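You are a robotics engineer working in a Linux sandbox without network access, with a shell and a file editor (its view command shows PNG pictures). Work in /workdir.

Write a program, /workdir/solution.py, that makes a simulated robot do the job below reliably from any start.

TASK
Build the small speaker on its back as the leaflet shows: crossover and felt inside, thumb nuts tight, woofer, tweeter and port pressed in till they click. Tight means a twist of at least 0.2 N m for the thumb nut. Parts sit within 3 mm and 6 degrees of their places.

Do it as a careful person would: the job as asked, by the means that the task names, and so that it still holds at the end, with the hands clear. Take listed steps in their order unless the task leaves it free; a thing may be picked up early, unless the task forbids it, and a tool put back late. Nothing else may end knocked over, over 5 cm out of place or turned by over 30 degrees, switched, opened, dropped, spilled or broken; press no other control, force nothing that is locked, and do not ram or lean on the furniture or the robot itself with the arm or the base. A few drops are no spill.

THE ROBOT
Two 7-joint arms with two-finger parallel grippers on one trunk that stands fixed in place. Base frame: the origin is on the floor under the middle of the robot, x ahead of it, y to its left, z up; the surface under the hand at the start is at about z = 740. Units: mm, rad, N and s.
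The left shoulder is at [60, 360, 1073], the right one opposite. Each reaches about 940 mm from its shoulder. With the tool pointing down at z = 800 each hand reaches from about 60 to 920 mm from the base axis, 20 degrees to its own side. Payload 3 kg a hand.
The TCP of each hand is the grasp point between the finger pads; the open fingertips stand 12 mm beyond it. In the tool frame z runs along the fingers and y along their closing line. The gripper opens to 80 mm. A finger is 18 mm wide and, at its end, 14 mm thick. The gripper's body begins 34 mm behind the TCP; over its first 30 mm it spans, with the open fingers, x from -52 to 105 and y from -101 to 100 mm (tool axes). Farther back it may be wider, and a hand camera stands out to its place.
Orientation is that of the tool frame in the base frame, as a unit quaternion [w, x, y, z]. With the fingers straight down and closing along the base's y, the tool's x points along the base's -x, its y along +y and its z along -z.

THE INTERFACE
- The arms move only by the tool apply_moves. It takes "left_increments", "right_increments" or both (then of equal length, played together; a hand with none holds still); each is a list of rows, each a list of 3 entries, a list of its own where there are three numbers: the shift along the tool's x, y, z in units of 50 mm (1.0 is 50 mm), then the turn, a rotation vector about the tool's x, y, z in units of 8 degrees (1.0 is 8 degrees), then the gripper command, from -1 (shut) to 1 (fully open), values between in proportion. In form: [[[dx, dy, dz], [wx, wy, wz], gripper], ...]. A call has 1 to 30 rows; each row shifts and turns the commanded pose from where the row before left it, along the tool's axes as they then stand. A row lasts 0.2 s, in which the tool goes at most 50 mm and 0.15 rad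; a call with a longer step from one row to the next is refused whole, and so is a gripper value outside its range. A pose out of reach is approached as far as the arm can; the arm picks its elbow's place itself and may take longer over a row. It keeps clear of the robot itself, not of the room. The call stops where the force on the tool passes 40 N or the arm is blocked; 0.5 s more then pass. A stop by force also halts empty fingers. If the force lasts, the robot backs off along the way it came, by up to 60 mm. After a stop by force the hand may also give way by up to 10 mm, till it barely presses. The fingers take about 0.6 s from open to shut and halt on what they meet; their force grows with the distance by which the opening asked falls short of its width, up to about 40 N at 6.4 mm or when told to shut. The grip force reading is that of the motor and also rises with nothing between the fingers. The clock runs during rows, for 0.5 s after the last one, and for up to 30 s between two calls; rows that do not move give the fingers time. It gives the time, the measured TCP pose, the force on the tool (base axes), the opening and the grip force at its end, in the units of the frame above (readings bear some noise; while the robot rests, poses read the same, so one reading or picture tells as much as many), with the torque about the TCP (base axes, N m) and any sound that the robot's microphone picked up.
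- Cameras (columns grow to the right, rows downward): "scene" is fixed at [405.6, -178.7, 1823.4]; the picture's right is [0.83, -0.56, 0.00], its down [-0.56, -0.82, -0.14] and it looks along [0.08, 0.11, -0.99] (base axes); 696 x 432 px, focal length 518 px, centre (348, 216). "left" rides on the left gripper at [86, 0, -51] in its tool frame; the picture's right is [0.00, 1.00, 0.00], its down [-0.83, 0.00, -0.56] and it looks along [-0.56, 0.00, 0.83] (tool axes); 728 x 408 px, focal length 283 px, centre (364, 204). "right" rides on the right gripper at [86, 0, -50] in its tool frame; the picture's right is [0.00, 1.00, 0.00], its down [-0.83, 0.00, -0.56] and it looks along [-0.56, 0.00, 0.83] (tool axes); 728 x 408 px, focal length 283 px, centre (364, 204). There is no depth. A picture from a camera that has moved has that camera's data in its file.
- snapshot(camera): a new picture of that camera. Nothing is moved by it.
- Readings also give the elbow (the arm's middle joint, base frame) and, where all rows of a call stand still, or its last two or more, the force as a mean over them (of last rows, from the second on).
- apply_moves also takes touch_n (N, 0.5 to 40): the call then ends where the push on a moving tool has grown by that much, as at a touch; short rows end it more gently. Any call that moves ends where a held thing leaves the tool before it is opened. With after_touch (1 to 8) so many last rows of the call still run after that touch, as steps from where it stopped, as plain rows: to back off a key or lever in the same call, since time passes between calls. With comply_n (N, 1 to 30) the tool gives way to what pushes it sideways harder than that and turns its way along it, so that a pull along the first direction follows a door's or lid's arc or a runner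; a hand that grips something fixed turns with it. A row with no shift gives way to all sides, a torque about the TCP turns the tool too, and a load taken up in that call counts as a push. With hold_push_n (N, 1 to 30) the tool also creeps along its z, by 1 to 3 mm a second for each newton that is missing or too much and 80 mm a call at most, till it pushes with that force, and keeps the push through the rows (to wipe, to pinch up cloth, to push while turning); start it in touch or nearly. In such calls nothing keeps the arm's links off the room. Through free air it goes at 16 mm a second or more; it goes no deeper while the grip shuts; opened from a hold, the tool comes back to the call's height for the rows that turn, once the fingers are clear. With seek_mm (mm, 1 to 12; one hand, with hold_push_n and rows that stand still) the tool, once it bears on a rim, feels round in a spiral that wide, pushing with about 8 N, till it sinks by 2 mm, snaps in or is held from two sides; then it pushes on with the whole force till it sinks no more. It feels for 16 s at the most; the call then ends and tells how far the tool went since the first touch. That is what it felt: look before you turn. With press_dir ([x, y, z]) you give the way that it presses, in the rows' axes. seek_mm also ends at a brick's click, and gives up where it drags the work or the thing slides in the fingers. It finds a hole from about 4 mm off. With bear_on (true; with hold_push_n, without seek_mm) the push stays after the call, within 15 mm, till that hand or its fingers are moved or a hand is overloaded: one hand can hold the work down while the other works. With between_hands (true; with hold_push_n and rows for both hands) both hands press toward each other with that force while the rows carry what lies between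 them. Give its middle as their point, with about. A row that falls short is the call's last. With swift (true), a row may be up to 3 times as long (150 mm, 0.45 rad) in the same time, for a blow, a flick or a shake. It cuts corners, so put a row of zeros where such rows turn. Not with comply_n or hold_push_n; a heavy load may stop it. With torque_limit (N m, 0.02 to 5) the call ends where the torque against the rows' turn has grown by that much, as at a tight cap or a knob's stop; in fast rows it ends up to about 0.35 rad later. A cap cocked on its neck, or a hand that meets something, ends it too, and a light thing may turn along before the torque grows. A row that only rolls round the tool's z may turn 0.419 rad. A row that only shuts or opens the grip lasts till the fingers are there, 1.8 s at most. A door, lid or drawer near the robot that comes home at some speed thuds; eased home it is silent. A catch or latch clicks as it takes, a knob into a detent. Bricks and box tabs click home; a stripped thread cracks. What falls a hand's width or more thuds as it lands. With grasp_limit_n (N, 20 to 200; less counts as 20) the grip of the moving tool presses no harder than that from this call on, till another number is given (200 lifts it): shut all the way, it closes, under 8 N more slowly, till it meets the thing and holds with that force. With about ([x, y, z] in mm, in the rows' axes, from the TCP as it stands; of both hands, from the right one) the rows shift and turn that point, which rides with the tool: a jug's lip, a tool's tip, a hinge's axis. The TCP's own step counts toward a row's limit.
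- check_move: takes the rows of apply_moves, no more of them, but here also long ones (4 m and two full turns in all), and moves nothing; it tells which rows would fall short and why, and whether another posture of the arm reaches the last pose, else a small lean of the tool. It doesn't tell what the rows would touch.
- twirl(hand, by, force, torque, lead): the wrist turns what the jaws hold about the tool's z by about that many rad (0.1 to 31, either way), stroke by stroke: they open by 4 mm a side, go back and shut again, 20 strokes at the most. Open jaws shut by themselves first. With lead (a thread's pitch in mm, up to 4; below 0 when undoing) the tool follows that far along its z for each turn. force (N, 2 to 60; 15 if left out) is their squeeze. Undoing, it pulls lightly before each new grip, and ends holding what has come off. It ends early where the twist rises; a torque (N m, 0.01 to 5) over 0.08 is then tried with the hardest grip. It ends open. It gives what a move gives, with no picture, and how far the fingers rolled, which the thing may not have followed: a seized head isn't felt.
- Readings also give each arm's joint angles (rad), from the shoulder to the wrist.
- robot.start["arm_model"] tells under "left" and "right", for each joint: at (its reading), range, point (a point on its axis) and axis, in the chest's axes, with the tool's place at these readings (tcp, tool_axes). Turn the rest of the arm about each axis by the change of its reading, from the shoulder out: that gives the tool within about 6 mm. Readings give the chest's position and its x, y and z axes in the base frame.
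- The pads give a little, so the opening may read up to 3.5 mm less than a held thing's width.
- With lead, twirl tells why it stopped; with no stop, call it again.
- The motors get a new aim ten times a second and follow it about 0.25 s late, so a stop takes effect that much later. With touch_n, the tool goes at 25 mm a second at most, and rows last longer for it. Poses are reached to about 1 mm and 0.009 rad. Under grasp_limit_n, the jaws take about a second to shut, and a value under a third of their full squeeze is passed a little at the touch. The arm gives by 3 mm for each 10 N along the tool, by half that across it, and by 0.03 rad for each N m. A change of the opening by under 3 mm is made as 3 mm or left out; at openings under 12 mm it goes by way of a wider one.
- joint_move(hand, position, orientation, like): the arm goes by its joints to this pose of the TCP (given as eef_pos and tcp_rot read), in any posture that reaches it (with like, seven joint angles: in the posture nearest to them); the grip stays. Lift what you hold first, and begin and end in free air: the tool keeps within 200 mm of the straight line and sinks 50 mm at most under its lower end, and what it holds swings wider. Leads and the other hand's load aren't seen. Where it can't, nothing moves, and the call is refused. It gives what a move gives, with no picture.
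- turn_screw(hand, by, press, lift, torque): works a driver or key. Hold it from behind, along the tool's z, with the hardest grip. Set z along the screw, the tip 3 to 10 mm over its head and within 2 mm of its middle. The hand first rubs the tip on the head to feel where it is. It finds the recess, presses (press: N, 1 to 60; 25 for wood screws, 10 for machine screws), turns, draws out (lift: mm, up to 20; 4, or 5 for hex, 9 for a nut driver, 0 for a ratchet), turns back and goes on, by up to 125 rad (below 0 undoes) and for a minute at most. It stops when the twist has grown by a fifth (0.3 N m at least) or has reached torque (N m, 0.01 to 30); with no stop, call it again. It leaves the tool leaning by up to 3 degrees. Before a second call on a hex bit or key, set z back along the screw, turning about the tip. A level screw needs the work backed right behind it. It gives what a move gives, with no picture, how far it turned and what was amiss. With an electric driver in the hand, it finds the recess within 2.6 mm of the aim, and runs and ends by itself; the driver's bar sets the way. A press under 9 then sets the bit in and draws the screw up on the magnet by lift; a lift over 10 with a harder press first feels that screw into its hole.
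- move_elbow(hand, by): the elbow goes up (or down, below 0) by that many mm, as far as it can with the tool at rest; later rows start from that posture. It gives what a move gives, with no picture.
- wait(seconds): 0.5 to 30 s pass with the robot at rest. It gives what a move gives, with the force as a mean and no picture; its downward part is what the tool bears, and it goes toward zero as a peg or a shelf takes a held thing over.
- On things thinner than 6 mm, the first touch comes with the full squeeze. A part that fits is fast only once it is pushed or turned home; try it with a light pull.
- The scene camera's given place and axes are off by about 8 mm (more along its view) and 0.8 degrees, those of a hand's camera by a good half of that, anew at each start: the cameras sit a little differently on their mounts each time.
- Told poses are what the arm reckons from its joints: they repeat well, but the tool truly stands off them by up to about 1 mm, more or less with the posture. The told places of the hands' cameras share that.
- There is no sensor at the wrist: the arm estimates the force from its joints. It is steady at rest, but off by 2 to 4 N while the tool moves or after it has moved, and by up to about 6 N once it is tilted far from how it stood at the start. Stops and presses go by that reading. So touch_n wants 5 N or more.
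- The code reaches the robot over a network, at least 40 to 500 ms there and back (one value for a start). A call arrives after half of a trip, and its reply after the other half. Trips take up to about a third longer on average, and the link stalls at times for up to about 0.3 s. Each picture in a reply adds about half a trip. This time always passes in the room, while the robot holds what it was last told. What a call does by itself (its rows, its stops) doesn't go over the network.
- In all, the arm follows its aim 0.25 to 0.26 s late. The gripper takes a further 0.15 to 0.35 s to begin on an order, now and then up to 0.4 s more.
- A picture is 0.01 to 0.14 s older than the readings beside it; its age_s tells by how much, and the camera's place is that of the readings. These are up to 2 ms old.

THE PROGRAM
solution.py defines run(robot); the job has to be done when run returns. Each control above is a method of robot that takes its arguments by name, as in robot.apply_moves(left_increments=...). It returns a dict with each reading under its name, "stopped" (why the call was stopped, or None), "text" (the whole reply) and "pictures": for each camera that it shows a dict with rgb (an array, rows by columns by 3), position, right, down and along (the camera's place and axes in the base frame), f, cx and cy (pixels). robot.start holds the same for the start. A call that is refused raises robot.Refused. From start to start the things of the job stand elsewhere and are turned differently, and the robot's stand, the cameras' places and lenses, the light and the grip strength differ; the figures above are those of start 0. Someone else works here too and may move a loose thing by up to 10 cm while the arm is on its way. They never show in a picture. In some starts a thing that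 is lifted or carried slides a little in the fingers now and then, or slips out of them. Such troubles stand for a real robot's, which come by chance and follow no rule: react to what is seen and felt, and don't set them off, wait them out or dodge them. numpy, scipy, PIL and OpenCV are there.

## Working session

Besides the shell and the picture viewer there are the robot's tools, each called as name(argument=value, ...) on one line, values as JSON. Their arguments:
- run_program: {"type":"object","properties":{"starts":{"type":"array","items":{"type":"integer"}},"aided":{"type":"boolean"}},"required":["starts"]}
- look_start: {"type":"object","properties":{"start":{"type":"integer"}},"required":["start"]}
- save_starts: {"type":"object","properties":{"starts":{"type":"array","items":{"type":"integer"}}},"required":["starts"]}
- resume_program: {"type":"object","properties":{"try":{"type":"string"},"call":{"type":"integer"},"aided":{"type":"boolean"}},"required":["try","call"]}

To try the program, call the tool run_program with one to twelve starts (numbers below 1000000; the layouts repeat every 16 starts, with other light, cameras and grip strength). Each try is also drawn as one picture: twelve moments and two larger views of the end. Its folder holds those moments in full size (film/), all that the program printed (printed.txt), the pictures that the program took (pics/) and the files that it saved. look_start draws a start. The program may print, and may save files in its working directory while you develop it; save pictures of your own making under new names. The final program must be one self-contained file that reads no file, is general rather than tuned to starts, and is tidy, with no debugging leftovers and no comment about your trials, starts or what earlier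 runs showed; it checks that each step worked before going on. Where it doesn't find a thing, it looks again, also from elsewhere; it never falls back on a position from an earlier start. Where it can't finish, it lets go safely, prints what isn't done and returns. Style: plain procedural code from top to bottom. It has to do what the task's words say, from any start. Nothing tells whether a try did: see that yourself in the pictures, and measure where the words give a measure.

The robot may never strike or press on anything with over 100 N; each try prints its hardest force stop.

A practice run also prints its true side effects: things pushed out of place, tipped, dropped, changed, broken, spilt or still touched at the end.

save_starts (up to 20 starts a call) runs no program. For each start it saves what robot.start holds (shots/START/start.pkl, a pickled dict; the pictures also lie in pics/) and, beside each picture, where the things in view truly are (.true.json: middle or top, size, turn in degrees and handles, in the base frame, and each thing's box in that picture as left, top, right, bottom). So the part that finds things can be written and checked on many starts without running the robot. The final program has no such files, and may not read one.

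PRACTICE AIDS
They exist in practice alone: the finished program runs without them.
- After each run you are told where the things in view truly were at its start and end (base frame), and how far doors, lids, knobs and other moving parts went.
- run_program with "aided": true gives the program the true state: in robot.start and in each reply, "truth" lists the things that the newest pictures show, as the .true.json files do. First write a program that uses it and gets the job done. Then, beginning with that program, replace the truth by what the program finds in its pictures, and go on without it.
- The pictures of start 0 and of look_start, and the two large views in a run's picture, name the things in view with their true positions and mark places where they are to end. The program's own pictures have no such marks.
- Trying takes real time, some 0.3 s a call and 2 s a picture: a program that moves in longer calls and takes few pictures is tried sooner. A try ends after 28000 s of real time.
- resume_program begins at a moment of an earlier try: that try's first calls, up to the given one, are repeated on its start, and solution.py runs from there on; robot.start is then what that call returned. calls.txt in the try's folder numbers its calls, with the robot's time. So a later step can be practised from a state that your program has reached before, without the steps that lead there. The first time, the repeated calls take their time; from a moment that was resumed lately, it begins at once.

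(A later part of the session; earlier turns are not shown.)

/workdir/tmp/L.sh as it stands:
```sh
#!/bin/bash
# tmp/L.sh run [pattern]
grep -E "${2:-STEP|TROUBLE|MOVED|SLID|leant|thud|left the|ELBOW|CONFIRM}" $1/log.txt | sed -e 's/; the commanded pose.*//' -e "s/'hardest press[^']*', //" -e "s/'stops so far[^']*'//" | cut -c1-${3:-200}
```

```bash
cd /workdir && sed -n 1,290p d_work.py
```

```text
# ---------------------------------------------------------------- looking over the table

def search_table(name, views, foot):
    step = {'cabinet': 4, 'baffle': 4, 'crossover': 3, 'felt': 3}.get(name, 2)
    return search(name, views, (280, 1000, -620, 300), foot, np.arange(0, PERIOD.get(name, 1), 6), step)


def take_stock(views):
    """Finds all things anew, the large ones first; returns the names of the parts that it didn't find."""
    found, missing = [], []
    for name, area in (('leaflet', (700, 1080, -380, 130)), ('leaflet', (700, 1080, 280, 680)), ('rack', (480, 920, 80, 480))):
        x, score = search(name, masked(views, found), area, TABLE, np.arange(-102, -77, 3), 4)
        if score > 0.4:
            found.append(dict(name=name, x=search(name, masked(views, found), around(x, 6), TABLE, x[3] + np.arange(-2, 3), 1.5)[0]))
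    closed = 'baffle' in FITTED
    x, score = search_table('baffle' if closed else 'cabinet', masked(views, found), TABLE + 78 * closed)
    note('stock cabinet', x, score)  #dev
    if THINGS:
        last = speaker()['x']
        x[3] = last[3] + wrap(x[3] - last[3], 180)
        if score < 0.4 or apart(x, last) < 8 and abs(x[3] - last[3]) < 5:
            x = last
    elif score < 0.4:
        return ['cabinet']
    found.append(dict(name='speaker' if closed else 'cabinet', x=at_height(x, TABLE)))
    for name, count in {'baffle': 1, 'woofer': 1, 'crossover': 1, 'felt': 1, 'port': 1, 'tweeter': 1, 'nut': 4}.items():
        for _ in range(count - FITTED.count(name)):
            x, score = search_table(name, masked(views, found), TABLE + 22 * (name == 'baffle'))
            note('stock', name, x, '%.2f' % score, off_truth(name, x))  #dev
            if score > 0.42:
                known = not THINGS or any(apart(t['x'], x) < 10 and not t['doubt'] for t in named(name))
                found.append(dict(name=name, x=x, doubt=not known))
            else:
                missing.append(name)
    THINGS[:] = found + named('rest')
    return missing


def lookalikes():
    """The things that a fallen part could be mistaken for."""
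    nuts = [dict(name='nut', x=on_speaker((*stud, 87))) for stud in TURNED]
    drivers = [dict(name=name, x=on_speaker(SEATS[name])) for name in HOLES if name in FITTED]
    return small_parts() + named('leaflet', 'rack') + nuts + drivers


def seek_fallen(name, views):
    """Looks for a part in the cabinet and on top of things as well. The dark tweeter doesn't show on the baffle from afar."""
    views = masked(views, lookalikes() + named('baffle', 'speaker') * (name == 'tweeter'))
    kinds = [kind for kind in LOOKS if kind.endswith(name)]
    x, score = max((search_table(kind, views, TABLE + foot) for kind in kinds for foot in (0, 12, 31, 60, 87)), key=lambda result: result[1])
    note('fallen', name, x, '%.2f' % score, off_truth(name, x))  #dev
    if score > 0.15:
        THINGS.append(dict(name=name, x=x, doubt=True))


def survey():
    """Looks over the whole table, and from further places while something is missing."""
    tours = [{'left': [(400, 130, 0, 0), (720, 130, 0, 0)],
              'right': [(470, -330, 0, -20), (450, -60, 0, -20), (720, -60, 0, 0), (720, -320, 0, 0)]},
             {'left': [(330, 150, 0, 0), (620, 90, -90, 0)],
              'right': [(420, -200, 0, -28), (560, -240, 90, 0), (760, -200, 80, 0), (700, -330, -90, 0)]}]
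    views = []
    for tour in tours:
        for hand, stops in tour.items():
            park(other(hand))
            rise(hand)
            GAP[hand] = 80
            move(hand, at_height(AT[hand], 1040))
            pictures = []
            for x, y, yaw, lean in stops:
                travel(hand, np.array([x, y, 1040, yaw, lean, 0.0]))
                pictures.append(snap(hand))
            if hand not in MOUNT:
                calibrate(hand, pictures)
                learn_tone(hand, [as_view(hand, p, 80) for p in pictures])
            views += [add_tints(hand, as_view(hand, p, 80)) for p in pictures]
        missing = take_stock(views)
        if not missing:
            break
    need('cabinet' not in missing, 'the cabinet was not found')
    for name in missing:
        seek_fallen(name, views)


def locate_speaker(view):
    closed = 'baffle' in FITTED
    x = find('baffle' if closed else 'cabinet', view, at_height(speaker()['x'], TABLE + 78 * closed))
    need(x is not None, 'the cabinet is not where it was')
    speaker()['x'] = at_height(x, TABLE)


def view_speaker():
    """Measures where the speaker stands, from high enough to see all of it; returns that view."""
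    x = speaker()['x']
    q = handiest('right', [pose(x[:3] + [0, 0, 220], x[3] + half) for half in range(-630, 631, 180)])
    GAP['right'] = 80
    hover('right', carried(pose([-25, 0, 0]), pose([0, 0, 0]), q))
    view = look('right')
    locate_speaker(view)
    return view


def examine(thing):
    """Measures a part that may lie anyhow, from three sides."""
    name, x = thing['name'], thing['x']

    def stops(hand):
        return np.array([pose(at_height(x, 905)[:3] - turn([0, 0, yaw]) @ [40, 0, 0], yaw) for yaw in bearing(hand, x) + [-50, 0, 50]])

    hand = min(('right', 'left'), key=lambda side: strain(side, stops(side)).max() + 10 * (side == 'left'))
    GAP[hand] = 80
    views = []
    for q in stops(hand):
        hover(hand, q)
        views.append(look(hand))
    beside = [t for t in named('cabinet', 'speaker', 'baffle') if gap_to(t, x) > 0]
    views = masked(views, without(thing, lookalikes() + beside))
    x = flat_pose(name, views, x) if name in PERIOD else round_pose(name, views, x)
    note('  raw', name, x)  #dev
    need(x is not None, f'the {name} could not be made out')
    for foot in (TABLE, TABLE + 22) if name == 'baffle' else (TABLE,):
        if tilt(x) < 4 and abs(x[2] - foot) < 7:
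            x = fit(name, views, pose([*x[:2], foot], x[3]))[0]
    note('EXAMINE', name, x, off_truth(name, x))  #dev
    thing['x'] = x


# ---------------------------------------------------------------- picking up and putting down

def handiest(hand, poses):
    """Of some poses, the one that strains the arm least."""
    poses = np.array(poses)
    return poses[strain(hand, poses).argmin()]


def holding():
    held = STATE['held']
    return bool(held) and reading(held['hand'], 'grip_width') > 8 and reading(held['hand'], 'finger_force') > 5


def hover(hand, q):
    """Brings the hand over a pose, high enough to pass everything on the way."""
    park(other(hand))
    rise(hand)
    way = way_round(hand, AT[hand], q) if holding() and STATE['held']['thing']['name'] != 'baffle' else [q]
    poses = np.vstack([np.linspace(a, b, 15) for a, b in zip([AT[hand], *way], way)])
    field = distance_field(big_things(), np.array([650, -100]), 480)
    for z in np.arange(900 + 1.5 * tilt(poses).max(), 1100, 20):
        poses[:, 2] = z
        if clearance(field, hand, poses, 80).min() > 15:
            break
    travel(hand, at_height(AT[hand], max(z, AT[hand][2])), *[at_height(stop, max(z, q[2])) for stop in way])
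    note('hover', hand, q, len(way), 'err', measured(hand) - AT[hand], 'elbow', reading(hand, 'elbow'))  #dev


def pick(thing, hand, q):
    """Corrects the grasp q by a close look, unless the part has just been examined, and shuts the fingers on it."""
    name, examined = thing['name'], thing['doubt']
    GAP[hand] = GRIPS[name][2]
    hover(hand, q)
    thing['doubt'] = True
    if not examined:
        descend(hand, q[2] + (75 if name == 'baffle' else 30))
        x = find(name, look(hand), thing['x'])
        x = thing['x'] if x is None and STATE['try'] > 2 else x
        need(x is not None and apart(x, thing['x']) < 12, f'the {name} is not where it was')
        q, thing['x'] = carried(q, thing['x'], x), x
        move(hand, at_height(q, AT[hand][2]))
    descend(hand, q[2] - 5 * in_cabinet(thing['x']), slack=3 + tilt(q) / 8 + 5 * examined)
    STATE['held'] = dict(thing=thing, hand=hand, grasp=at_height(q, measured(hand)[2]))
    width = grip(hand, 0)
    note('picked', name, hand, q, 'err', measured(hand) - q, 'width', width, reading(hand, 'force'))  #dev
    need(width > (12 if examined else GRIPS[name][3] - 4), f'the fingers missed the {name}')


def let_go(hand, gap):
    STATE['held'] = None
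    grip(hand, gap)
    rise(hand)


def put_down(keep_free=()):
    """Sets the part in hand on a free spot of the table, or the baffle back on its rest."""
    thing, hand, grasp = (STATE['held'][key] for key in ('thing', 'hand', 'grasp'))
    rise(hand)
    if thing['name'] == 'baffle':
        q = baffle_grasp(at_height(named('rest')[0]['x'], TABLE + 22), grasp[3] - thing['x'][3])
    else:
        q = free_spot(thing, hand, grasp, without(thing, THINGS) + list(keep_free))
    hover(hand, q)
    lower(hand, q[2] + 8)
    lower(hand, q[2] - 3 * (tilt(thing['x']) > 0), slack=12, touch=6)
    note('put down', thing['name'], q, 'z', AT[hand][2], reading(hand, 'force'))  #dev
    need(holding(), f"the {thing['name']} slipped out")
    thing['x'] = at_height(pose(carried(thing['x'], grasp, q)[:3], thing['x'][3] + q[3] - grasp[3]), TABLE + 22 * (thing['name'] == 'baffle'))
    let_go(hand, GRIPS[thing['name']][2])


def shift(thing, grasp, keep_free):
    doubt = thing['doubt']
    pick(thing, *grasp[1:3])
    put_down(keep_free)
    thing['doubt'] = doubt


def relocate(thing, keep_free=()):
    """Moves a part to where the right hand can take it upright, after any small part that hinders that."""
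    grasp = any_grasp(thing, THINGS)
    if grasp[3] < 6:
        freer = any_grasp(thing, big_things())
        for part in without(thing, small_parts()):
            room = clearance(distance_field([part], thing['x'], 240), freer[1], freer[2][None], GRIPS[thing['name']][2])[0]
            if freer[3] > grasp[3] + 2 and room < 6:
                shift(part, any_grasp(part, THINGS), keep_free)
        grasp = any_grasp(thing, THINGS)
    note('relocate', thing['name'], thing['x'], grasp)  #dev
    need(grasp[0] > -45, f"no hand can get at the {thing['name']}")
    shift(thing, grasp, keep_free)


def place_cabinet():
    """Pulls the cabinet nearer by its end wall, where it is out of reach or shuts a part in."""
    goal, in_way = cabinet_goal()
    note('cabinet goal', goal - speaker()['x'], [t['name'] for t in in_way])  #dev
    if apart(goal, speaker()['x']) < 1:
        return
    for thing in in_way:
        relocate(thing, sweep(speaker(), goal))
    view_speaker()
    x = speaker()['x']
    wall = min(place(x, [(0, 94, 74), (0, -94, 74)]), key=lambda point: point[0])
    q = handiest('right', [pose(wall, x[3] + half) for half in range(-540, 541, 180)])
    GAP['right'] = 40
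    hover('right', q)
    descend('right', q[2])
    need(4 < grip('right', 0) < 14, "the fingers missed the cabinet's wall")
    move('right', q + pose([*(goal - x)[:2], 0]), step=8)
    speaker()['x'] = pose(goal[:3], x[3])
    let_go('right', 40)
    view_speaker()


def baffle_grasp(x, yaw):
    """The fingers go into the woofer's and the tweeter's hole."""
    q = carried(pose((0, 11.4, GRIPS['baffle'][0]), yaw), pose([0, 0, 0]), x)
    return np.r_[q[:2], max(q[2], TABLE + 13.5), wrap(q[3]), q[4:]]


def look_in_hand():
    """Measures the part in the right hand; returns the view with that part masked out."""
    held = STATE['held']
    thing, view = held['thing'], look('right')
    hand = np.r_[view['tcp'], AT['right'][3:]]
    guess = carried(thing['x'], held['grasp'], hand)
    x, match = fit(thing['name'], [view], guess)
    sunk = max(fit(thing['name'], [view], guess - pose([0, 0, depth]))[1] for depth in (4, 7, 11))
    note('in hand', thing['name'], x, 'moved', x - guess, 'match %.2f sunk %.2f' % (match, sunk), 'err', off_truth(thing['name'], x))  #dev
    need(holding() and match > max(0.2, sunk - 0.12), f"the {thing['name']} sits badly in the fingers")
    need('seen' not in held or apart(x, guess) < 3 and abs(x[3] - guess[3]) < 3, f"the {thing['name']} slid in the fingers")
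    held.update(grasp=carried(hand, x, thing['x']), seen=True)
    return masked([view], [dict(thing, x=x)])[0]


def fetch(name):
    """Takes a part with the right hand, in the grasp from which it is fitted."""
    need(named(name), f'the {name} was not found')
    thing = max(named(name), key=lambda t: fitting_grasp(t, THINGS)[0])
    if name == 'baffle':
        if not named('rest'):
            THINGS.append(dict(name='rest', x=pose([*thing['x'][:2], TABLE], thing['x'][3])))
        options = np.array([[baffle_grasp(x, half) for x in (thing['x'], on_speaker(SEATS[name]))] for half in (0, 180)])
        q = min(options, key=lambda both: strain('right', both).sum())[0]
    else:
        if fitting_grasp(thing, THINGS)[0] < 4:
            relocate(thing)
        q = fitting_grasp(thing, THINGS)[2]
    pick(thing, 'right', q)
    look_in_hand()


# ---------------------------------------------------------------- fitting the parts

def stroke_ends(point):
    """The yaws between which the right hand can roll over a point, whole eighths of a turn apart like the nut's flats."""
    high = min(100, 240 + point[1] / 2)
    return high, high - 45 * min(4, (high - bearing('right', point) + 105) // 45)


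def over_seat(seat):
    """The right hand's pose that puts the part in hand on a seat."""
```

```bash
cd /workdir && sed -n 290,600p d_work.py
```

```text
    """The right hand's pose that puts the part in hand on a seat."""
    thing, grasp = STATE['held']['thing'], STATE['held']['grasp']
    x, twist = on_speaker(seat), grasp[3] - thing['x'][3]
    if thing['name'] == 'nut':
        yaws = [stroke_ends(x)[0] - twist]
    elif thing['name'] in PERIOD:
        yaws = x[3] + np.arange(-1440, 1441, PERIOD[thing['name']])
    else:
        yaws = x[3] - twist + np.arange(-630, 631, 180)
    return handiest('right', [carried(grasp, thing['x'], pose(x[:3], yaw)) for yaw in yaws])


def bring(name, seat):
    """Fetches a part and holds it just over the speaker, above its seat; returns the hand's height for the seat."""
    fetch(name)
    q = over_seat(seat)
    need(strain('right', q) < 60, 'the speaker is out of reach')
    hover('right', q)
    descend('right', q[2] + 112 - seat[2])
    view = look_in_hand()
    locate_speaker(view)
    if name == 'nut':
        expected = on_speaker((*seat[:2], 87))
        stud, match = fit('stud', [view], expected)
        note('stud', stud - expected, '%.2f' % match)  #dev
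        if match > 0.35:
            speaker()['x'] = carried(speaker()['x'], expected, stud)
    q = over_seat(seat)
    move('right', at_height(q, AT['right'][2]))
    return q[2]


def set_in(z, slack):
    """Lowers the part in hand to height z, feeling for the way in if it lands on a rim."""
    down = lower('right', z - 4, slack + 4, touch=6)
    note('set in', z, measured('right')[2] - z, reading('right', 'force'))  #dev
    if not down and holding():
        stay('right', 3, hold_push_n=8, seek_mm=4)
        AT['right'] = measured('right')
        note('  seek', AT['right'], AT['right'][2] - z, STATE['reply']['stopped'])  #dev
    need(holding() and measured('right')[2] < z + slack, 'the part did not go into its place')


def count_as_fitted(thing):
    FITTED.append(thing['name'])
    THINGS[:] = without(thing, THINGS)
    if thing['name'] == 'baffle':
        speaker()['name'] = 'speaker'


def is_at(name, x, within):
    seat = on_speaker(SEATS[name])
    return apart(x, seat) < within and abs(x[2] - seat[2]) < 3 and tilt(x) < 5 and abs(wrap(x[3] - seat[3], PERIOD[name])) < 5


def confirm(name):
    """Looks whether the crossover or the felt, which was felt to be down, is still in its place."""
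    view = view_speaker()
    x = find(name, view, on_speaker(SEATS[name]), least=0.8)
    note('CONFIRM', name, None if x is None else x - on_speaker(SEATS[name]), off_truth(name, on_speaker(SEATS[name])))  #dev
    need(x is not None and is_at(name, x, within=5), f'the {name} is not in its place')
    count_as_fitted(named(name)[0])


def fit_crossover():
    if 'crossover' not in FITTED:
        set_in(bring('crossover', SEATS['crossover']), slack=3.5)
        let_go('right', 40)
        confirm('crossover')


def felt_is_down():
    """Feels for the felt's top with the fingertips: on the ribs round its pocket it stands higher."""
    return lower('right', TABLE + 46, slack=6, touch=5) and measured('right')[2] > TABLE + 48


def fit_felt():
    """The fingers can only open while their thick part is over the rim, so the felt sinks the last bit by itself."""
    if 'felt' not in FITTED:
        bring('felt', SEATS['felt'])
        descend('right', TABLE + 62)
        grip('right', 59)
        need(grip('right', 24) < 30, 'the felt clings to the fingers')
        need(felt_is_down(), 'the felt is not down in its pocket')
        note('felt top', measured('right'))  #dev
        let_go('right', 24)
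        confirm('felt')


def fit_baffle():
    """The baffle only sinks to the cabinet's rim when all four studs have come through it."""
    if 'baffle' not in FITTED:
        set_in(bring('baffle', SEATS['baffle']), slack=2.5)
        count_as_fitted(STATE['held']['thing'])
        let_go('right', 78)
        view_speaker()


def tighten(stud, low):
    """Turns on in small steps, at most to the yaw low. The nut is tight when the fingers ride over its corners
    or the whole speaker turns along: either takes about twice the twist that is asked for."""
    grip('right', 0)
    view, widths, swivels = look('right'), [], []
    while AT['right'][3] > low + 4:
        need(not roll('right', AT['right'][3] - 5, 5), 'the hand could not roll')
        TURNED[stud] += 5
        before, view = view, look('right')
        widths.append(reading('right', 'grip_width'))
        swivels.append(swivel(before, view, speaker()['x'], stud))
        note('  tighten', TURNED[stud], 'T %.2f swivel %.1f' % (reading('right', 'wrist_torque')[2], swivels[-1]), 'w', widths[-1], nut_truth())  #dev
        if np.ptp(widths) >= 0.7 or swivels[-1] >= 2.5 or sum(swivels[-2:]) >= 3.5:
            pivot = on_speaker((*stud, 0))
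            speaker()['x'] = carried(speaker()['x'], pivot, pivot - [0, 0, 0, sum(swivels[-2:]), 0, 0])
            return True
    return False


def screw_down(stud):
    """Runs a nut down its six turns of thread stroke by stroke, and tightens it."""
    high, low = stroke_ends(on_speaker((*stud, 0)))
    GAP['right'] = 36
    hover('right', pose(on_speaker((*stud, 150))[:3], high))
    descend('right', TABLE + 145)
    view = look('right')
    locate_speaker(view)
    nut = find('nut', view, on_speaker((*stud, 93 - min(TURNED[stud] / 360, 6))), within=6, least=0.7)
    if nut is None and not TURNED[stud]:
        del TURNED[stud]
        FITTED.remove('nut')
    need(nut is not None, 'the nut is not on its stud')
    centre = pose([*nut[:2], TABLE + 88 + GRIPS['nut'][0]], high)
    move('right', at_height(centre, AT['right'][2]))
    descend('right', centre[2])
    note('screw', centre, high, low, nut_truth())  #dev
    limit = max(TURNED[stud], THREAD) + 540
    while True:
        need(grip('right', 19) > GRIPS['nut'][3] - 3, 'the fingers missed the nut')
        if TURNED[stud] < THREAD - 1:
            stopped = roll('right', max(low, high - THREAD + TURNED[stud]), 24)
            TURNED[stud] += high - AT['right'][3]
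            need(not stopped, f'the hand could not roll: {stopped}')
        note('stroke', int(TURNED[stud]), reading('right', 'wrist_torque'), reading('right', 'force'), reading('right', 'grip_width'), nut_truth())  #dev
        if TURNED[stud] >= THREAD - 1 and AT['right'][3] > low + 20 and tighten(stud, low):
            return let_go('right', 36)
        grip('right', 36)
        need(not roll('right', high, 24), 'the hand could not roll back')
        need(TURNED[stud] < limit, 'the nut does not seat')


def fit_nut(stud):
    if stud not in TURNED:
        set_in(bring('nut', (*stud, 93)), slack=3)
        count_as_fitted(STATE['held']['thing'])
        TURNED[stud] = 0
        let_go('right', 36)
    screw_down(stud)


def fit_driver(name):
    """Sets the port, woofer or tweeter in its hole and pushes harder and harder until it clicks."""
    z = bring(name, SEATS[name])
    STATE['clicked'] = False
    set_in(z, slack=8)
    for push in (22, 30, 30):
        if not STATE['clicked']:
            stay('right', 8, hold_push_n=push)
            AT['right'] = measured('right')
            note('press', push, AT['right'], reading('right', 'force'), extra())  #dev
    need(STATE['clicked'], f'the {name} did not click')
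    count_as_fitted(STATE['held']['thing'])
    let_go('right', GRIPS[name][2])


# ---------------------------------------------------------------- after a trouble

def free_hands():
    """Sets down whatever is held, opens the fingers and takes both hands up."""
    if STATE['held']:
        stay(STATE['held']['hand'], 3)
    if holding():
        put_down()
    STATE['held'] = None
    for hand in SHOULDER:
        if AT[hand][2] < 880 and GAP[hand] < reading(hand, 'grip_width') > 4:
            grip(hand, min(80, reading(hand, 'grip_width') + 12))
        rise(hand)


def drag_felt(x):
    """Drags the felt, which can't be gripped inside the cabinet, toward its pocket; returns whether it sank in."""
    seat = on_speaker(SEATS['felt'])
    twist = np.clip(wrap(seat[3] - x[3], 180), -30, 30)
    q = handiest('right', [pose(place(x, (0, 0, 26)) + [0, 0, 12], seat[3] + half - twist / 2) for half in range(-630, 631, 180)])
    GAP['right'] = 14
    hover('right', q)
    descend('right', q[2] + 8)
    lower('right', q[2] - 5, slack=10, touch=5)
    go('right', AT['right'] + pose([*(seat - x)[:2], 0], twist), step=2, hold_push_n=5)
    AT['right'] = measured('right')
    move('right', AT['right'] + pose([0, 0, 6]))
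    down = felt_is_down()
    rise('right')
    view_speaker()
    return down


def put_right(thing):
    """Deals with a part that may have fallen: it stays if it is in its place, else it is stood upright on the table."""
    name = thing['name']
    for _ in range(7):
        examine(thing)
        x = thing['x']
        for stud in STUDS if name == 'nut' else []:
            if stud not in TURNED and apart(x, on_speaker((*stud, 0))) < 4 and x[2] > TABLE + 80:
                TURNED[stud] = 0
                return count_as_fitted(thing)
        if name in ('crossover', 'baffle') and is_at(name, x, within=2.7):
            return count_as_fitted(thing)
        if name == 'baffle' or tilt(x) == 0 and x[2] == TABLE:
            thing['doubt'] = False
            return
        if name != 'felt' or not in_cabinet(x) or x[2] > TABLE + 36:
            relocate(thing)
        elif drag_felt(x):
            return confirm(name)
    need(False, f'the {name} could not be stood upright')


def take_bearings():
    """Finds out how things stand, and gets them ready for the next step."""
    free_hands()
    survey()
    if not any(t['doubt'] for t in named('baffle')):
        view_speaker()
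    for thing in named('baffle') + small_parts():
        if thing['doubt']:
            put_right(thing)
    if 'baffle' not in FITTED:
        place_cabinet()


# ---------------------------------------------------------------- the job

def attempt(title, step, *details):
    """Does a step; after any trouble it takes its bearings and tries again."""
    for STATE['try'] in range(1, 9):
        if STATE['try'] > DEV['tries']: break  #dev
        try:
            if STATE['try'] > 1 or not THINGS:
                take_bearings()
            note('STEP', title)  #dev
            step(*details)
            return True
        except (RuntimeError, STATE['robot'].Refused) as trouble:
            print(f'{title}: {trouble}')
            note('TROUBLE', title, trouble)  #dev
    return False


def run(robot):
    for memory in STATE, AT, GAP, MOUNT, TONE, THINGS, FITTED, TURNED:
        memory.clear()
    STATE.update(robot=robot, reply=robot.start, held=None, clicked=False)
    for hand in SHOULDER:
        AT[hand], GAP[hand] = measured(hand), 80
    steps = [('crossover', fit_crossover), ('felt', fit_felt), ('baffle', fit_baffle)]
    steps += [(f'thumb nut {i + 1}', fit_nut, stud) for i, stud in enumerate(STUDS)]
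    steps += [(name, fit_driver, name) for name in ('port', 'woofer', 'tweeter')]
    steps = dev_steps(steps)  #dev
    while steps and attempt(*steps[0]):
        steps.pop(0)
    try:
        free_hands()
        for hand in SHOULDER:
            park(hand)
    except (RuntimeError, robot.Refused) as trouble:
        print(f'Clearing the hands: {trouble}')
    print('Not done: ' + ', '.join(step[0] for step in steps) if steps else 'The speaker is built.')
    dump()  #dev
```

```bash
cd /workdir && for r in 34 40 47; do echo == $r; tmp/L.sh runs/034_start$r "STEP|TROUBLE|EXAMINE|fallen|SABOTAGE|relocate|picked|put down|leant" 190; done
```

```text
== 34
  35.5 STEP crossover
  51.5 picked crossover right [454.7  -0.2 770.  -11.   -0.   -0. ] err [-0.2 -0.3  0.   0.2  0.   0.2] width 23.4 [0.9, -0.8, 1.0]
  53.6 TROUBLE crossover a move of the right hand ended early: stopped in row 6 (right hand): the held thing left the tool
 103.0 EXAMINE crossover [458.7  -0.  740.   83.5   0.    0. ] [-0.3  1.   0.  -0.5] tilt 0
 103.0 STEP crossover
 123.1 picked crossover right [458.7   0.3 770.   -6.4  -0.   -0. ] err [ 0.2 -0.1  0.2 -0.2 -0.  -0.1] width 23.4 [0.3, -2.0, 0.7]
 125.1 TROUBLE crossover a move of the right hand ended early: stopped in row 6 (right hand): the held thing left the tool
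 174.2 EXAMINE crossover [449.9  -3.3 740.   72.6   0.    0. ] [-0.1  0.7  0.  -0.4] tilt 0
 174.2 STEP crossover
 194.9 picked crossover right [450.1  -2.8 770.  -17.1  -0.   -0. ] err [ 0.1  0.6 -0.2 -0.1 -0.2 -0.1] width 23.4 [1.4, -0.4, 1.0]
 202.2 SABOTAGE crossover [-1.6  1.6] [686.  -94.7 895.4  -2.8   0.    0. ]
 203.4 TROUBLE crossover sabotage crossover
 273.3 fallen crossover [ 289. -296.  827.  102.    0.    0.] 0.23 [-362. -199.   73.    9.] tilt 111
 293.6 TROUBLE crossover the right hand did not get through: out of reach
== 40
  34.8 STEP crossover
  53.1 picked crossover right [655.1 103.4 770.   84.5  -0.   -0. ] err [-0.6  0.6  0.1  0.   0.2 -0. ] width 23.7 [0.9, 0.7, 0.7]
  60.3 SABOTAGE crossover [ 11.1 -22.6] [ 752.7 -182.4  888.9   -3.3    0.     0. ]
  61.5 TROUBLE crossover sabotage crossover
 125.6 fallen crossover [ 748. -146.  771.   66.    0.    0.] 0.81 [-4. -1. 14. -3.] tilt 138
 150.5 EXAMINE crossover [ 744.8 -147.4  779.2   60.3   38.6   16.6] [-15.9  -6.1  18.6  -8.7] tilt 138
 150.5 relocate crossover [ 744.8 -147.4  779.2   60.3   38.6   16.6] (np.float64(4.289872835910387), 'right', array([ 729.9, -154.1,  800.4,   15.7,   14.7,   10.1]), np.float64(4.730000019
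 168.8 picked crossover right [ 729.9 -154.1  800.4   15.7   14.7   10.1] err [ 0.5 -0.4 -4.3 -0.1 -0.1 -0.1] width 0.0 [-0.3, 0.4, 1.5]
 168.8 TROUBLE crossover the fingers missed the crossover
 231.3 fallen crossover [ 748. -146.  771.   66.    0.    0.] 0.81 [-4. -1. 14. -3.] tilt 138
 258.6 EXAMINE crossover [ 744.8 -147.3  779.1   60.3   38.7   16.6] [-15.8  -6.   18.5  -8.7] tilt 138
 258.6 relocate crossover [ 744.8 -147.3  779.1   60.3   38.7   16.6] (np.float64(4.211263034991873), 'right', array([ 730. , -153.9,  800.3,   17.4,   14.1,    9.1]), np.float64(4.730000019
 275.2 picked crossover right [ 730.  -153.9  800.3   17.4   14.1    9.1] err [ 0.1  0.3 -5.2  0.1 -0.  -0.1] width 0.0 [-0.9, 0.0, 0.5]
 275.2 TROUBLE crossover the fingers missed the crossover
 335.4 fallen crossover [ 748. -146.  771.   66.    0.    0.] 0.81 [-4. -1. 14. -3.] tilt 138
 359.2 EXAMINE crossover [ 744.7 -147.5  779.2   60.2   38.8   16.6] [-15.9  -6.2  18.6  -8.8] tilt 138
 359.2 relocate crossover [ 744.7 -147.5  779.2   60.2   38.8   16.6] (np.float64(4.21107492796051), 'right', array([ 729.9, -154.1,  800.3,   17.4,   14.2,    9.2]), np.float64(4.7300000190
 376.0 picked crossover right [ 729.9 -154.1  800.3   17.4   14.2    9.2] err [-1.4 -1.3 -5.  -0.1 -0.  -0. ] width 0.0 [-0.7, 0.9, 1.1]
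 376.0 TROUBLE crossover the fingers missed the crossover
== 47
  59.1 STEP crossover
  73.1 picked crossover right [ 532.6 -210.4  770.    55.7   -0.    -0. ] err [-0.5 -0.3 -0.3 -0.   0.2 -0.1] width 23.6 [-0.3, 0.9, -0.9]
  80.3 SABOTAGE crossover [ 1.1 -1.2] [ 756.6 -177.2  889.    82.4    0.     0. ]
  81.6 TROUBLE crossover sabotage crossover
 142.8 fallen crossover [ 748. -173.  800.   84.    0.    0.] 0.50 [-35.   1.  41.   0.] tilt 95
 167.8 EXAMINE crossover [ 788.8 -179.6  750.6   83.6   -3.3   -0.3] [ 6.6 -5.5 -8.4 -0.4] tilt 95
 167.8 relocate crossover [ 788.8 -179.6  750.6   83.6   -3.3   -0.3] (np.float64(-10.218170269370148), 'right', array([ 789.9, -179.1,  789. ,    2.6,    1.9,   -4.5]), np.float64(-4.230000
 183.6 TROUBLE crossover the right hand did not get down: stopped in row 3 (right hand): the force on the tool changed by as much as was asked
 245.1 fallen crossover [ 784. -173.  752.   84.    0.    0.] 0.67 [ 3.  1. -2.  2.] tilt 111
 270.4 EXAMINE crossover [ 782.8 -178.4  748.1   77.8   -3.2   -8.1] [ 2.6 -2.4 -6.1 -4.2] tilt 111
 270.4 relocate crossover [ 782.8 -178.4  748.1   77.8   -3.2   -8.1] (np.float64(-5.327887687853263), 'right', array([ 782.2, -174.5,  789. ,   -1.2,   19.8,   -8.6]), np.float64(-1.3650000
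 290.2 TROUBLE crossover the right hand did not get down: stopped in row 3 (right hand): the force on the tool changed by as much as was asked
 354.2 fallen crossover [ 784. -173.  752.   84.    0.    0.] 0.65 [ 3.  1. -2.  1.] tilt 111
 377.9 EXAMINE crossover [ 781.3 -179.   751.4   83.3   -3.3    1.8] [ 1.1 -5.4 -2.6  0.3] tilt 111
 377.9 relocate crossover [ 781.3 -179.   751.4   83.3   -3.3    1.8] (np.float64(-4.746696808604156), 'right', array([ 782.5, -180.1,  789. ,  -18.6,    1.1,    5.3]), np.float64(-1.3650000
 393.7 TROUBLE crossover the right hand did not get down: stopped in row 3 (right hand): the force on the tool changed by as much as was asked
```

```bash
cd /workdir && for r in 38 42; do echo == $r; tmp/L.sh runs/034_start$r "STEP|TROUBLE|EXAMINE|raw None|fallen|SABOTAGE|relocate|picked|put down|leant" 190 | tail -42; done
```

```text
== 38
1163.0 picked woofer right [ 746.9 -121.   851.4   -3.2  -17.1    2.7] err [ 0.3  0.5 -0.   0.1  0.1 -0.1] width 57.0 [0.3, -0.6, 1.4]
1177.7 put down woofer [ 638.4 -324.9  779.1   -2.9   17.    -0.8] z 776.0848022378408 [0.9, 0.1, 3.6]
1192.4 EXAMINE woofer [ 641.7 -324.8  740.     0.     0.     0. ] [-0.3 -1.8  0.   0. ] tilt 0
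1213.3 TROUBLE woofer the port could not be made out
1287.7 fallen port [688. -84. 800.   0.   0.   0.] 0.51 [  5.   0. -22.  -0.] tilt 78
1311.5 TROUBLE woofer the port could not be made out
1385.7 fallen port [688. -84. 800.   0.   0.   0.] 0.51 [  5.   0. -22.  -0.] tilt 78
1409.4 TROUBLE woofer the port could not be made out
1409.4 STEP tweeter
1409.4 relocate tweeter [700. 150. 740.   0.   0.   0.] (np.float64(10.746623774616978), 'left', array([700. , 150. , 764. , -61.2,   0.1,  -0.2]), np.float64(13.325000762939453))
1436.6 picked tweeter left [700.3 150.6 764.  -61.2   0.1  -0.2] err [-0.3  0.2  0.7  0.  -0.1  0. ] width 40.6 [0.8, -1.6, 2.6]
1448.9 put down tweeter [655.   80.  764.6 -31.2   0.2  -0.1] z 764.6 [0.4, -1.6, 2.5]
1472.4 picked tweeter right [655.5  78.8 770.   35.   -0.   -0. ] err [ 0.2 -0.6  0.2  0.   0.2  0.1] width 40.0 [1.5, 0.1, 4.0]
1481.6 SABOTAGE tweeter [-3.2  2.3] [ 631.7 -110.8  891.5   -5.1    0.     0. ]
1483.0 TROUBLE tweeter sabotage tweeter
1551.6 fallen port [688. -84. 800.   0.   0.   0.] 0.50 [  5.   0. -22.  -0.] tilt 78
1551.6 fallen tweeter [290.  -6. 827.   0.   0.   0.] 0.19 [-345.  107.   15.    0.] tilt 0
1576.5 TROUBLE tweeter the port could not be made out
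1649.3 fallen port [688. -84. 800.   0.   0.   0.] 0.50 [  5.   0. -22.  -0.] tilt 78
1649.3 fallen tweeter [292.  -6. 827.   0.   0.   0.] 0.19 [-343.  107.   15.    0.] tilt 0
1675.7 TROUBLE tweeter the port could not be made out
1752.8 fallen port [688. -82. 800.   0.   0.   0.] 0.51 [  5.   2. -22.  -0.] tilt 78
1752.8 fallen tweeter [ 280. -418.  771.    0.    0.    0.] 0.21 [-355. -305.  -41.    0.] tilt 0
1782.5 TROUBLE tweeter the port could not be made out
1782.5 STEP thumb nut 1
1807.0 picked nut right [ 801.1 -409.7  754.5   -5.    -0.    -0. ] err [ 0.6 -0.3 -0.1 -0.2  0.1 -0. ] width 23.4 [1.1, -0.6, 0.0]
1822.4 SABOTAGE nut [-6.1 -9.6] [608.6 -74.7 898.1 100.    0.    0. ]
1823.7 TROUBLE thumb nut 1 sabotage nut
1894.2 fallen port [688. -84. 800.   0.   0.   0.] 0.50 [  5.   0. -22.  -0.] tilt 78
1894.2 fallen tweeter [290.  -6. 827.   0.   0.   0.] 0.19 [-345.  107.   15.    0.] tilt 0
1921.8 EXAMINE nut [518.1 -61.8 752.5   0.   74.8 -51.4] [ 0.3 -0.9  0.5  0. ] tilt 90
1921.8 relocate nut [518.1 -61.8 752.5   0.   74.8 -51.4] (np.float64(6.91881630642024), 'left', array([507.7, -54.7, 757.5, -34.1,  22.5, -15.4]), np.float64(12.887380642495373))
1951.3 picked nut left [507.7 -54.7 757.5 -34.1  22.5 -15.4] err [-1.5  0.2 -0.1  0.3 -0.   0.1] width 22.4 [0.0, -0.1, 3.2]
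1969.0 put down nut [474.9 -54.9 756.2 -34.2 -33.6  23.1] z 760.7 [3.1, -3.6, 0.0]
1989.5 EXAMINE nut [477.1 -55.1 740.    0.    0.    0. ] [ 1.1 -1.1  0.   0. ] tilt 0
2009.8 TROUBLE thumb nut 1 the port could not be made out
2082.8 fallen port [688. -84. 800.   0.   0.   0.] 0.50 [  5.   0. -22.  -0.] tilt 78
2082.8 fallen tweeter [292.  -6. 827.   0.   0.   0.] 0.22 [-343.  107.   15.    0.] tilt 0
2108.8 TROUBLE thumb nut 1 the port could not be made out
2182.8 fallen port [688. -84. 800.   0.   0.   0.] 0.50 [  5.   0. -22.  -0.] tilt 78
2182.8 fallen tweeter [292.  -6. 827.   0.   0.   0.] 0.19 [-343.  107.   15.    0.] tilt 0
2208.4 TROUBLE thumb nut 1 the port could not be made out
== 42
 963.2 put down port [565.   80.  776.2 -37.8   0.3  -0.1] z 776.2 [-1.8, -0.7, 1.1]
 983.0 EXAMINE port [566.7  81.1 740.    0.    0.    0. ] [0.7 0.1 0.  0. ] tilt 0
 983.0 STEP port
1004.8 picked port right [567.1  81.3 782.   40.   -0.   -0. ] err [-0.  -0.3  0.1 -0.  -0.1  0.1] width 29.2 [0.9, -0.8, 0.1]
1023.5 STEP woofer
1037.7 picked woofer right [670.5  40.7 784.  -55.   -0.   -0. ] err [-0.1 -0.  -0.6 -0.1 -0.4 -0.3] width 56.9 [1.2, -0.8, -0.6]
1044.3 SABOTAGE woofer [ 2.  -3.9] [ 580.6 -109.3  898.4   -1.7    0.     0. ]
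1045.6 TROUBLE woofer sabotage woofer
1114.2 fallen woofer [ 578. -108.  800.    0.    0.    0.] 0.88 [ 1. -1.  2. -0.] tilt 0
1139.6 EXAMINE woofer [ 577.8 -106.4  798.3    0.     0.4    0.2] [ 0.6  0.5  0.3 -0. ] tilt 0
1139.6 relocate woofer [ 577.8 -106.4  798.3    0.     0.4    0.2] (np.float64(-6.113333579194148), 'right', array([ 577.5, -106.6,  836.3,   18.1,    0.2,    0.1]), np.float64(-3.0))
1158.9 picked woofer right [ 577.5 -106.6  836.3   18.1    0.2    0.1] err [ 0.9  1.2  2.9 -0.   0.2 -0.1] width 56.6 [0.7, -2.1, 5.4]
1170.0 put down woofer [595.   80.  780.8  33.1  -0.2  -0.2] z 780.8 [-0.1, -0.7, -1.6]
1183.2 EXAMINE woofer [594.3  79.  740.    0.    0.    0. ] [ 0.3 -0.   0.  -0. ] tilt 0
1183.2 STEP woofer
1206.2 picked woofer right [594.   78.9 784.   40.   -0.   -0. ] err [-0.4 -0.2 -0.1 -0.  -0.3  0.1] width 56.9 [-0.9, -1.6, -0.6]
1225.1 STEP tweeter
1225.1 relocate tweeter [762.  76. 740.   0.   0.   0.] (np.float64(11.179021894188622), 'left', array([762. ,  76. , 764. , -22.3,  -0.1,   0.1]), np.float64(18.675800323486328))
1245.5 picked tweeter left [761.4  76.4 764.  -22.3  -0.1   0.1] err [0.2 0.7 0.4 0.3 0.1 0.2] width 40.6 [-1.1, -0.2, 1.7]
1257.1 put down tweeter [655.   80.  764.4 -22.3  -0.1   0.1] z 764.4 [-2.4, -0.4, 1.3]
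1277.9 picked tweeter right [654.9  80.9 770.   35.   -0.   -0. ] err [ 0.1 -0.3 -0.1  0.1  0.1  0.1] width 40.6 [-0.7, -2.1, 0.1]
1283.8 SABOTAGE tweeter [-0.9  1.9] [ 679.4 -106.8  886.1   -1.6    0.     0. ]
1285.1 TROUBLE tweeter sabotage tweeter
1355.5 fallen tweeter [ 280. -242.  827.    0.    0.    0.] 0.25 [-400. -134.   15.    0.] tilt 0
1373.9 TROUBLE tweeter the right hand did not get through: out of reach
1444.2 fallen tweeter [ 280. -242.  827.    0.    0.    0.] 0.25 [-400. -134.   15.    0.] tilt 0
1461.7 TROUBLE tweeter the right hand did not get through: out of reach
1529.3 fallen tweeter [ 280. -242.  827.    0.    0.    0.] 0.25 [-400. -134.   15.    0.] tilt 0
1547.0 TROUBLE tweeter the right hand did not get through: out of reach
1547.0 STEP thumb nut 1
1563.5 picked nut right [ 445.9 -290.7  754.5   10.    -0.    -0. ] err [ 0.  -0.3  0.7 -0.1  0.  -0.1] width 23.8 [-0.9, -3.3, 1.0]
1569.6    EXTRA right ['the right forearm leant on something, up to 24 N', , 'stopped in row 11 (right hand): the arm was blocked
1571.1    EXTRA right ['the right forearm leant on something, up to 15 N', ]
1571.1 TROUBLE thumb nut 1 the right hand did not get through: stopped in row 11 (right hand): the arm was blocked
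1585.3 put down nut [ 520.5 -400.   755.3   -5.    -0.    -0. ] z 755.3 [-0.9, -1.3, 1.2]
1655.8 fallen tweeter [ 280. -242.  827.    0.    0.    0.] 0.24 [-400. -134.   15.    0.] tilt 0
1679.0 EXAMINE nut [ 521.  -399.5  740.     0.     0.     0. ] [ 1.  -0.5  0.   0. ] tilt 0
1691.8 TROUBLE thumb nut 1 the right hand did not get through: out of reach
1759.2 fallen tweeter [ 282. -240.  827.    0.    0.    0.] 0.23 [-398. -132.   15.    0.] tilt 0
1776.8 TROUBLE thumb nut 1 the right hand did not get through: out of reach
1846.1 fallen tweeter [ 280. -242.  827.    0.    0.    0.] 0.24 [-400. -134.   15.    0.] tilt 0
1865.1 TROUBLE thumb nut 1 the right hand did not get through: out of reach
```

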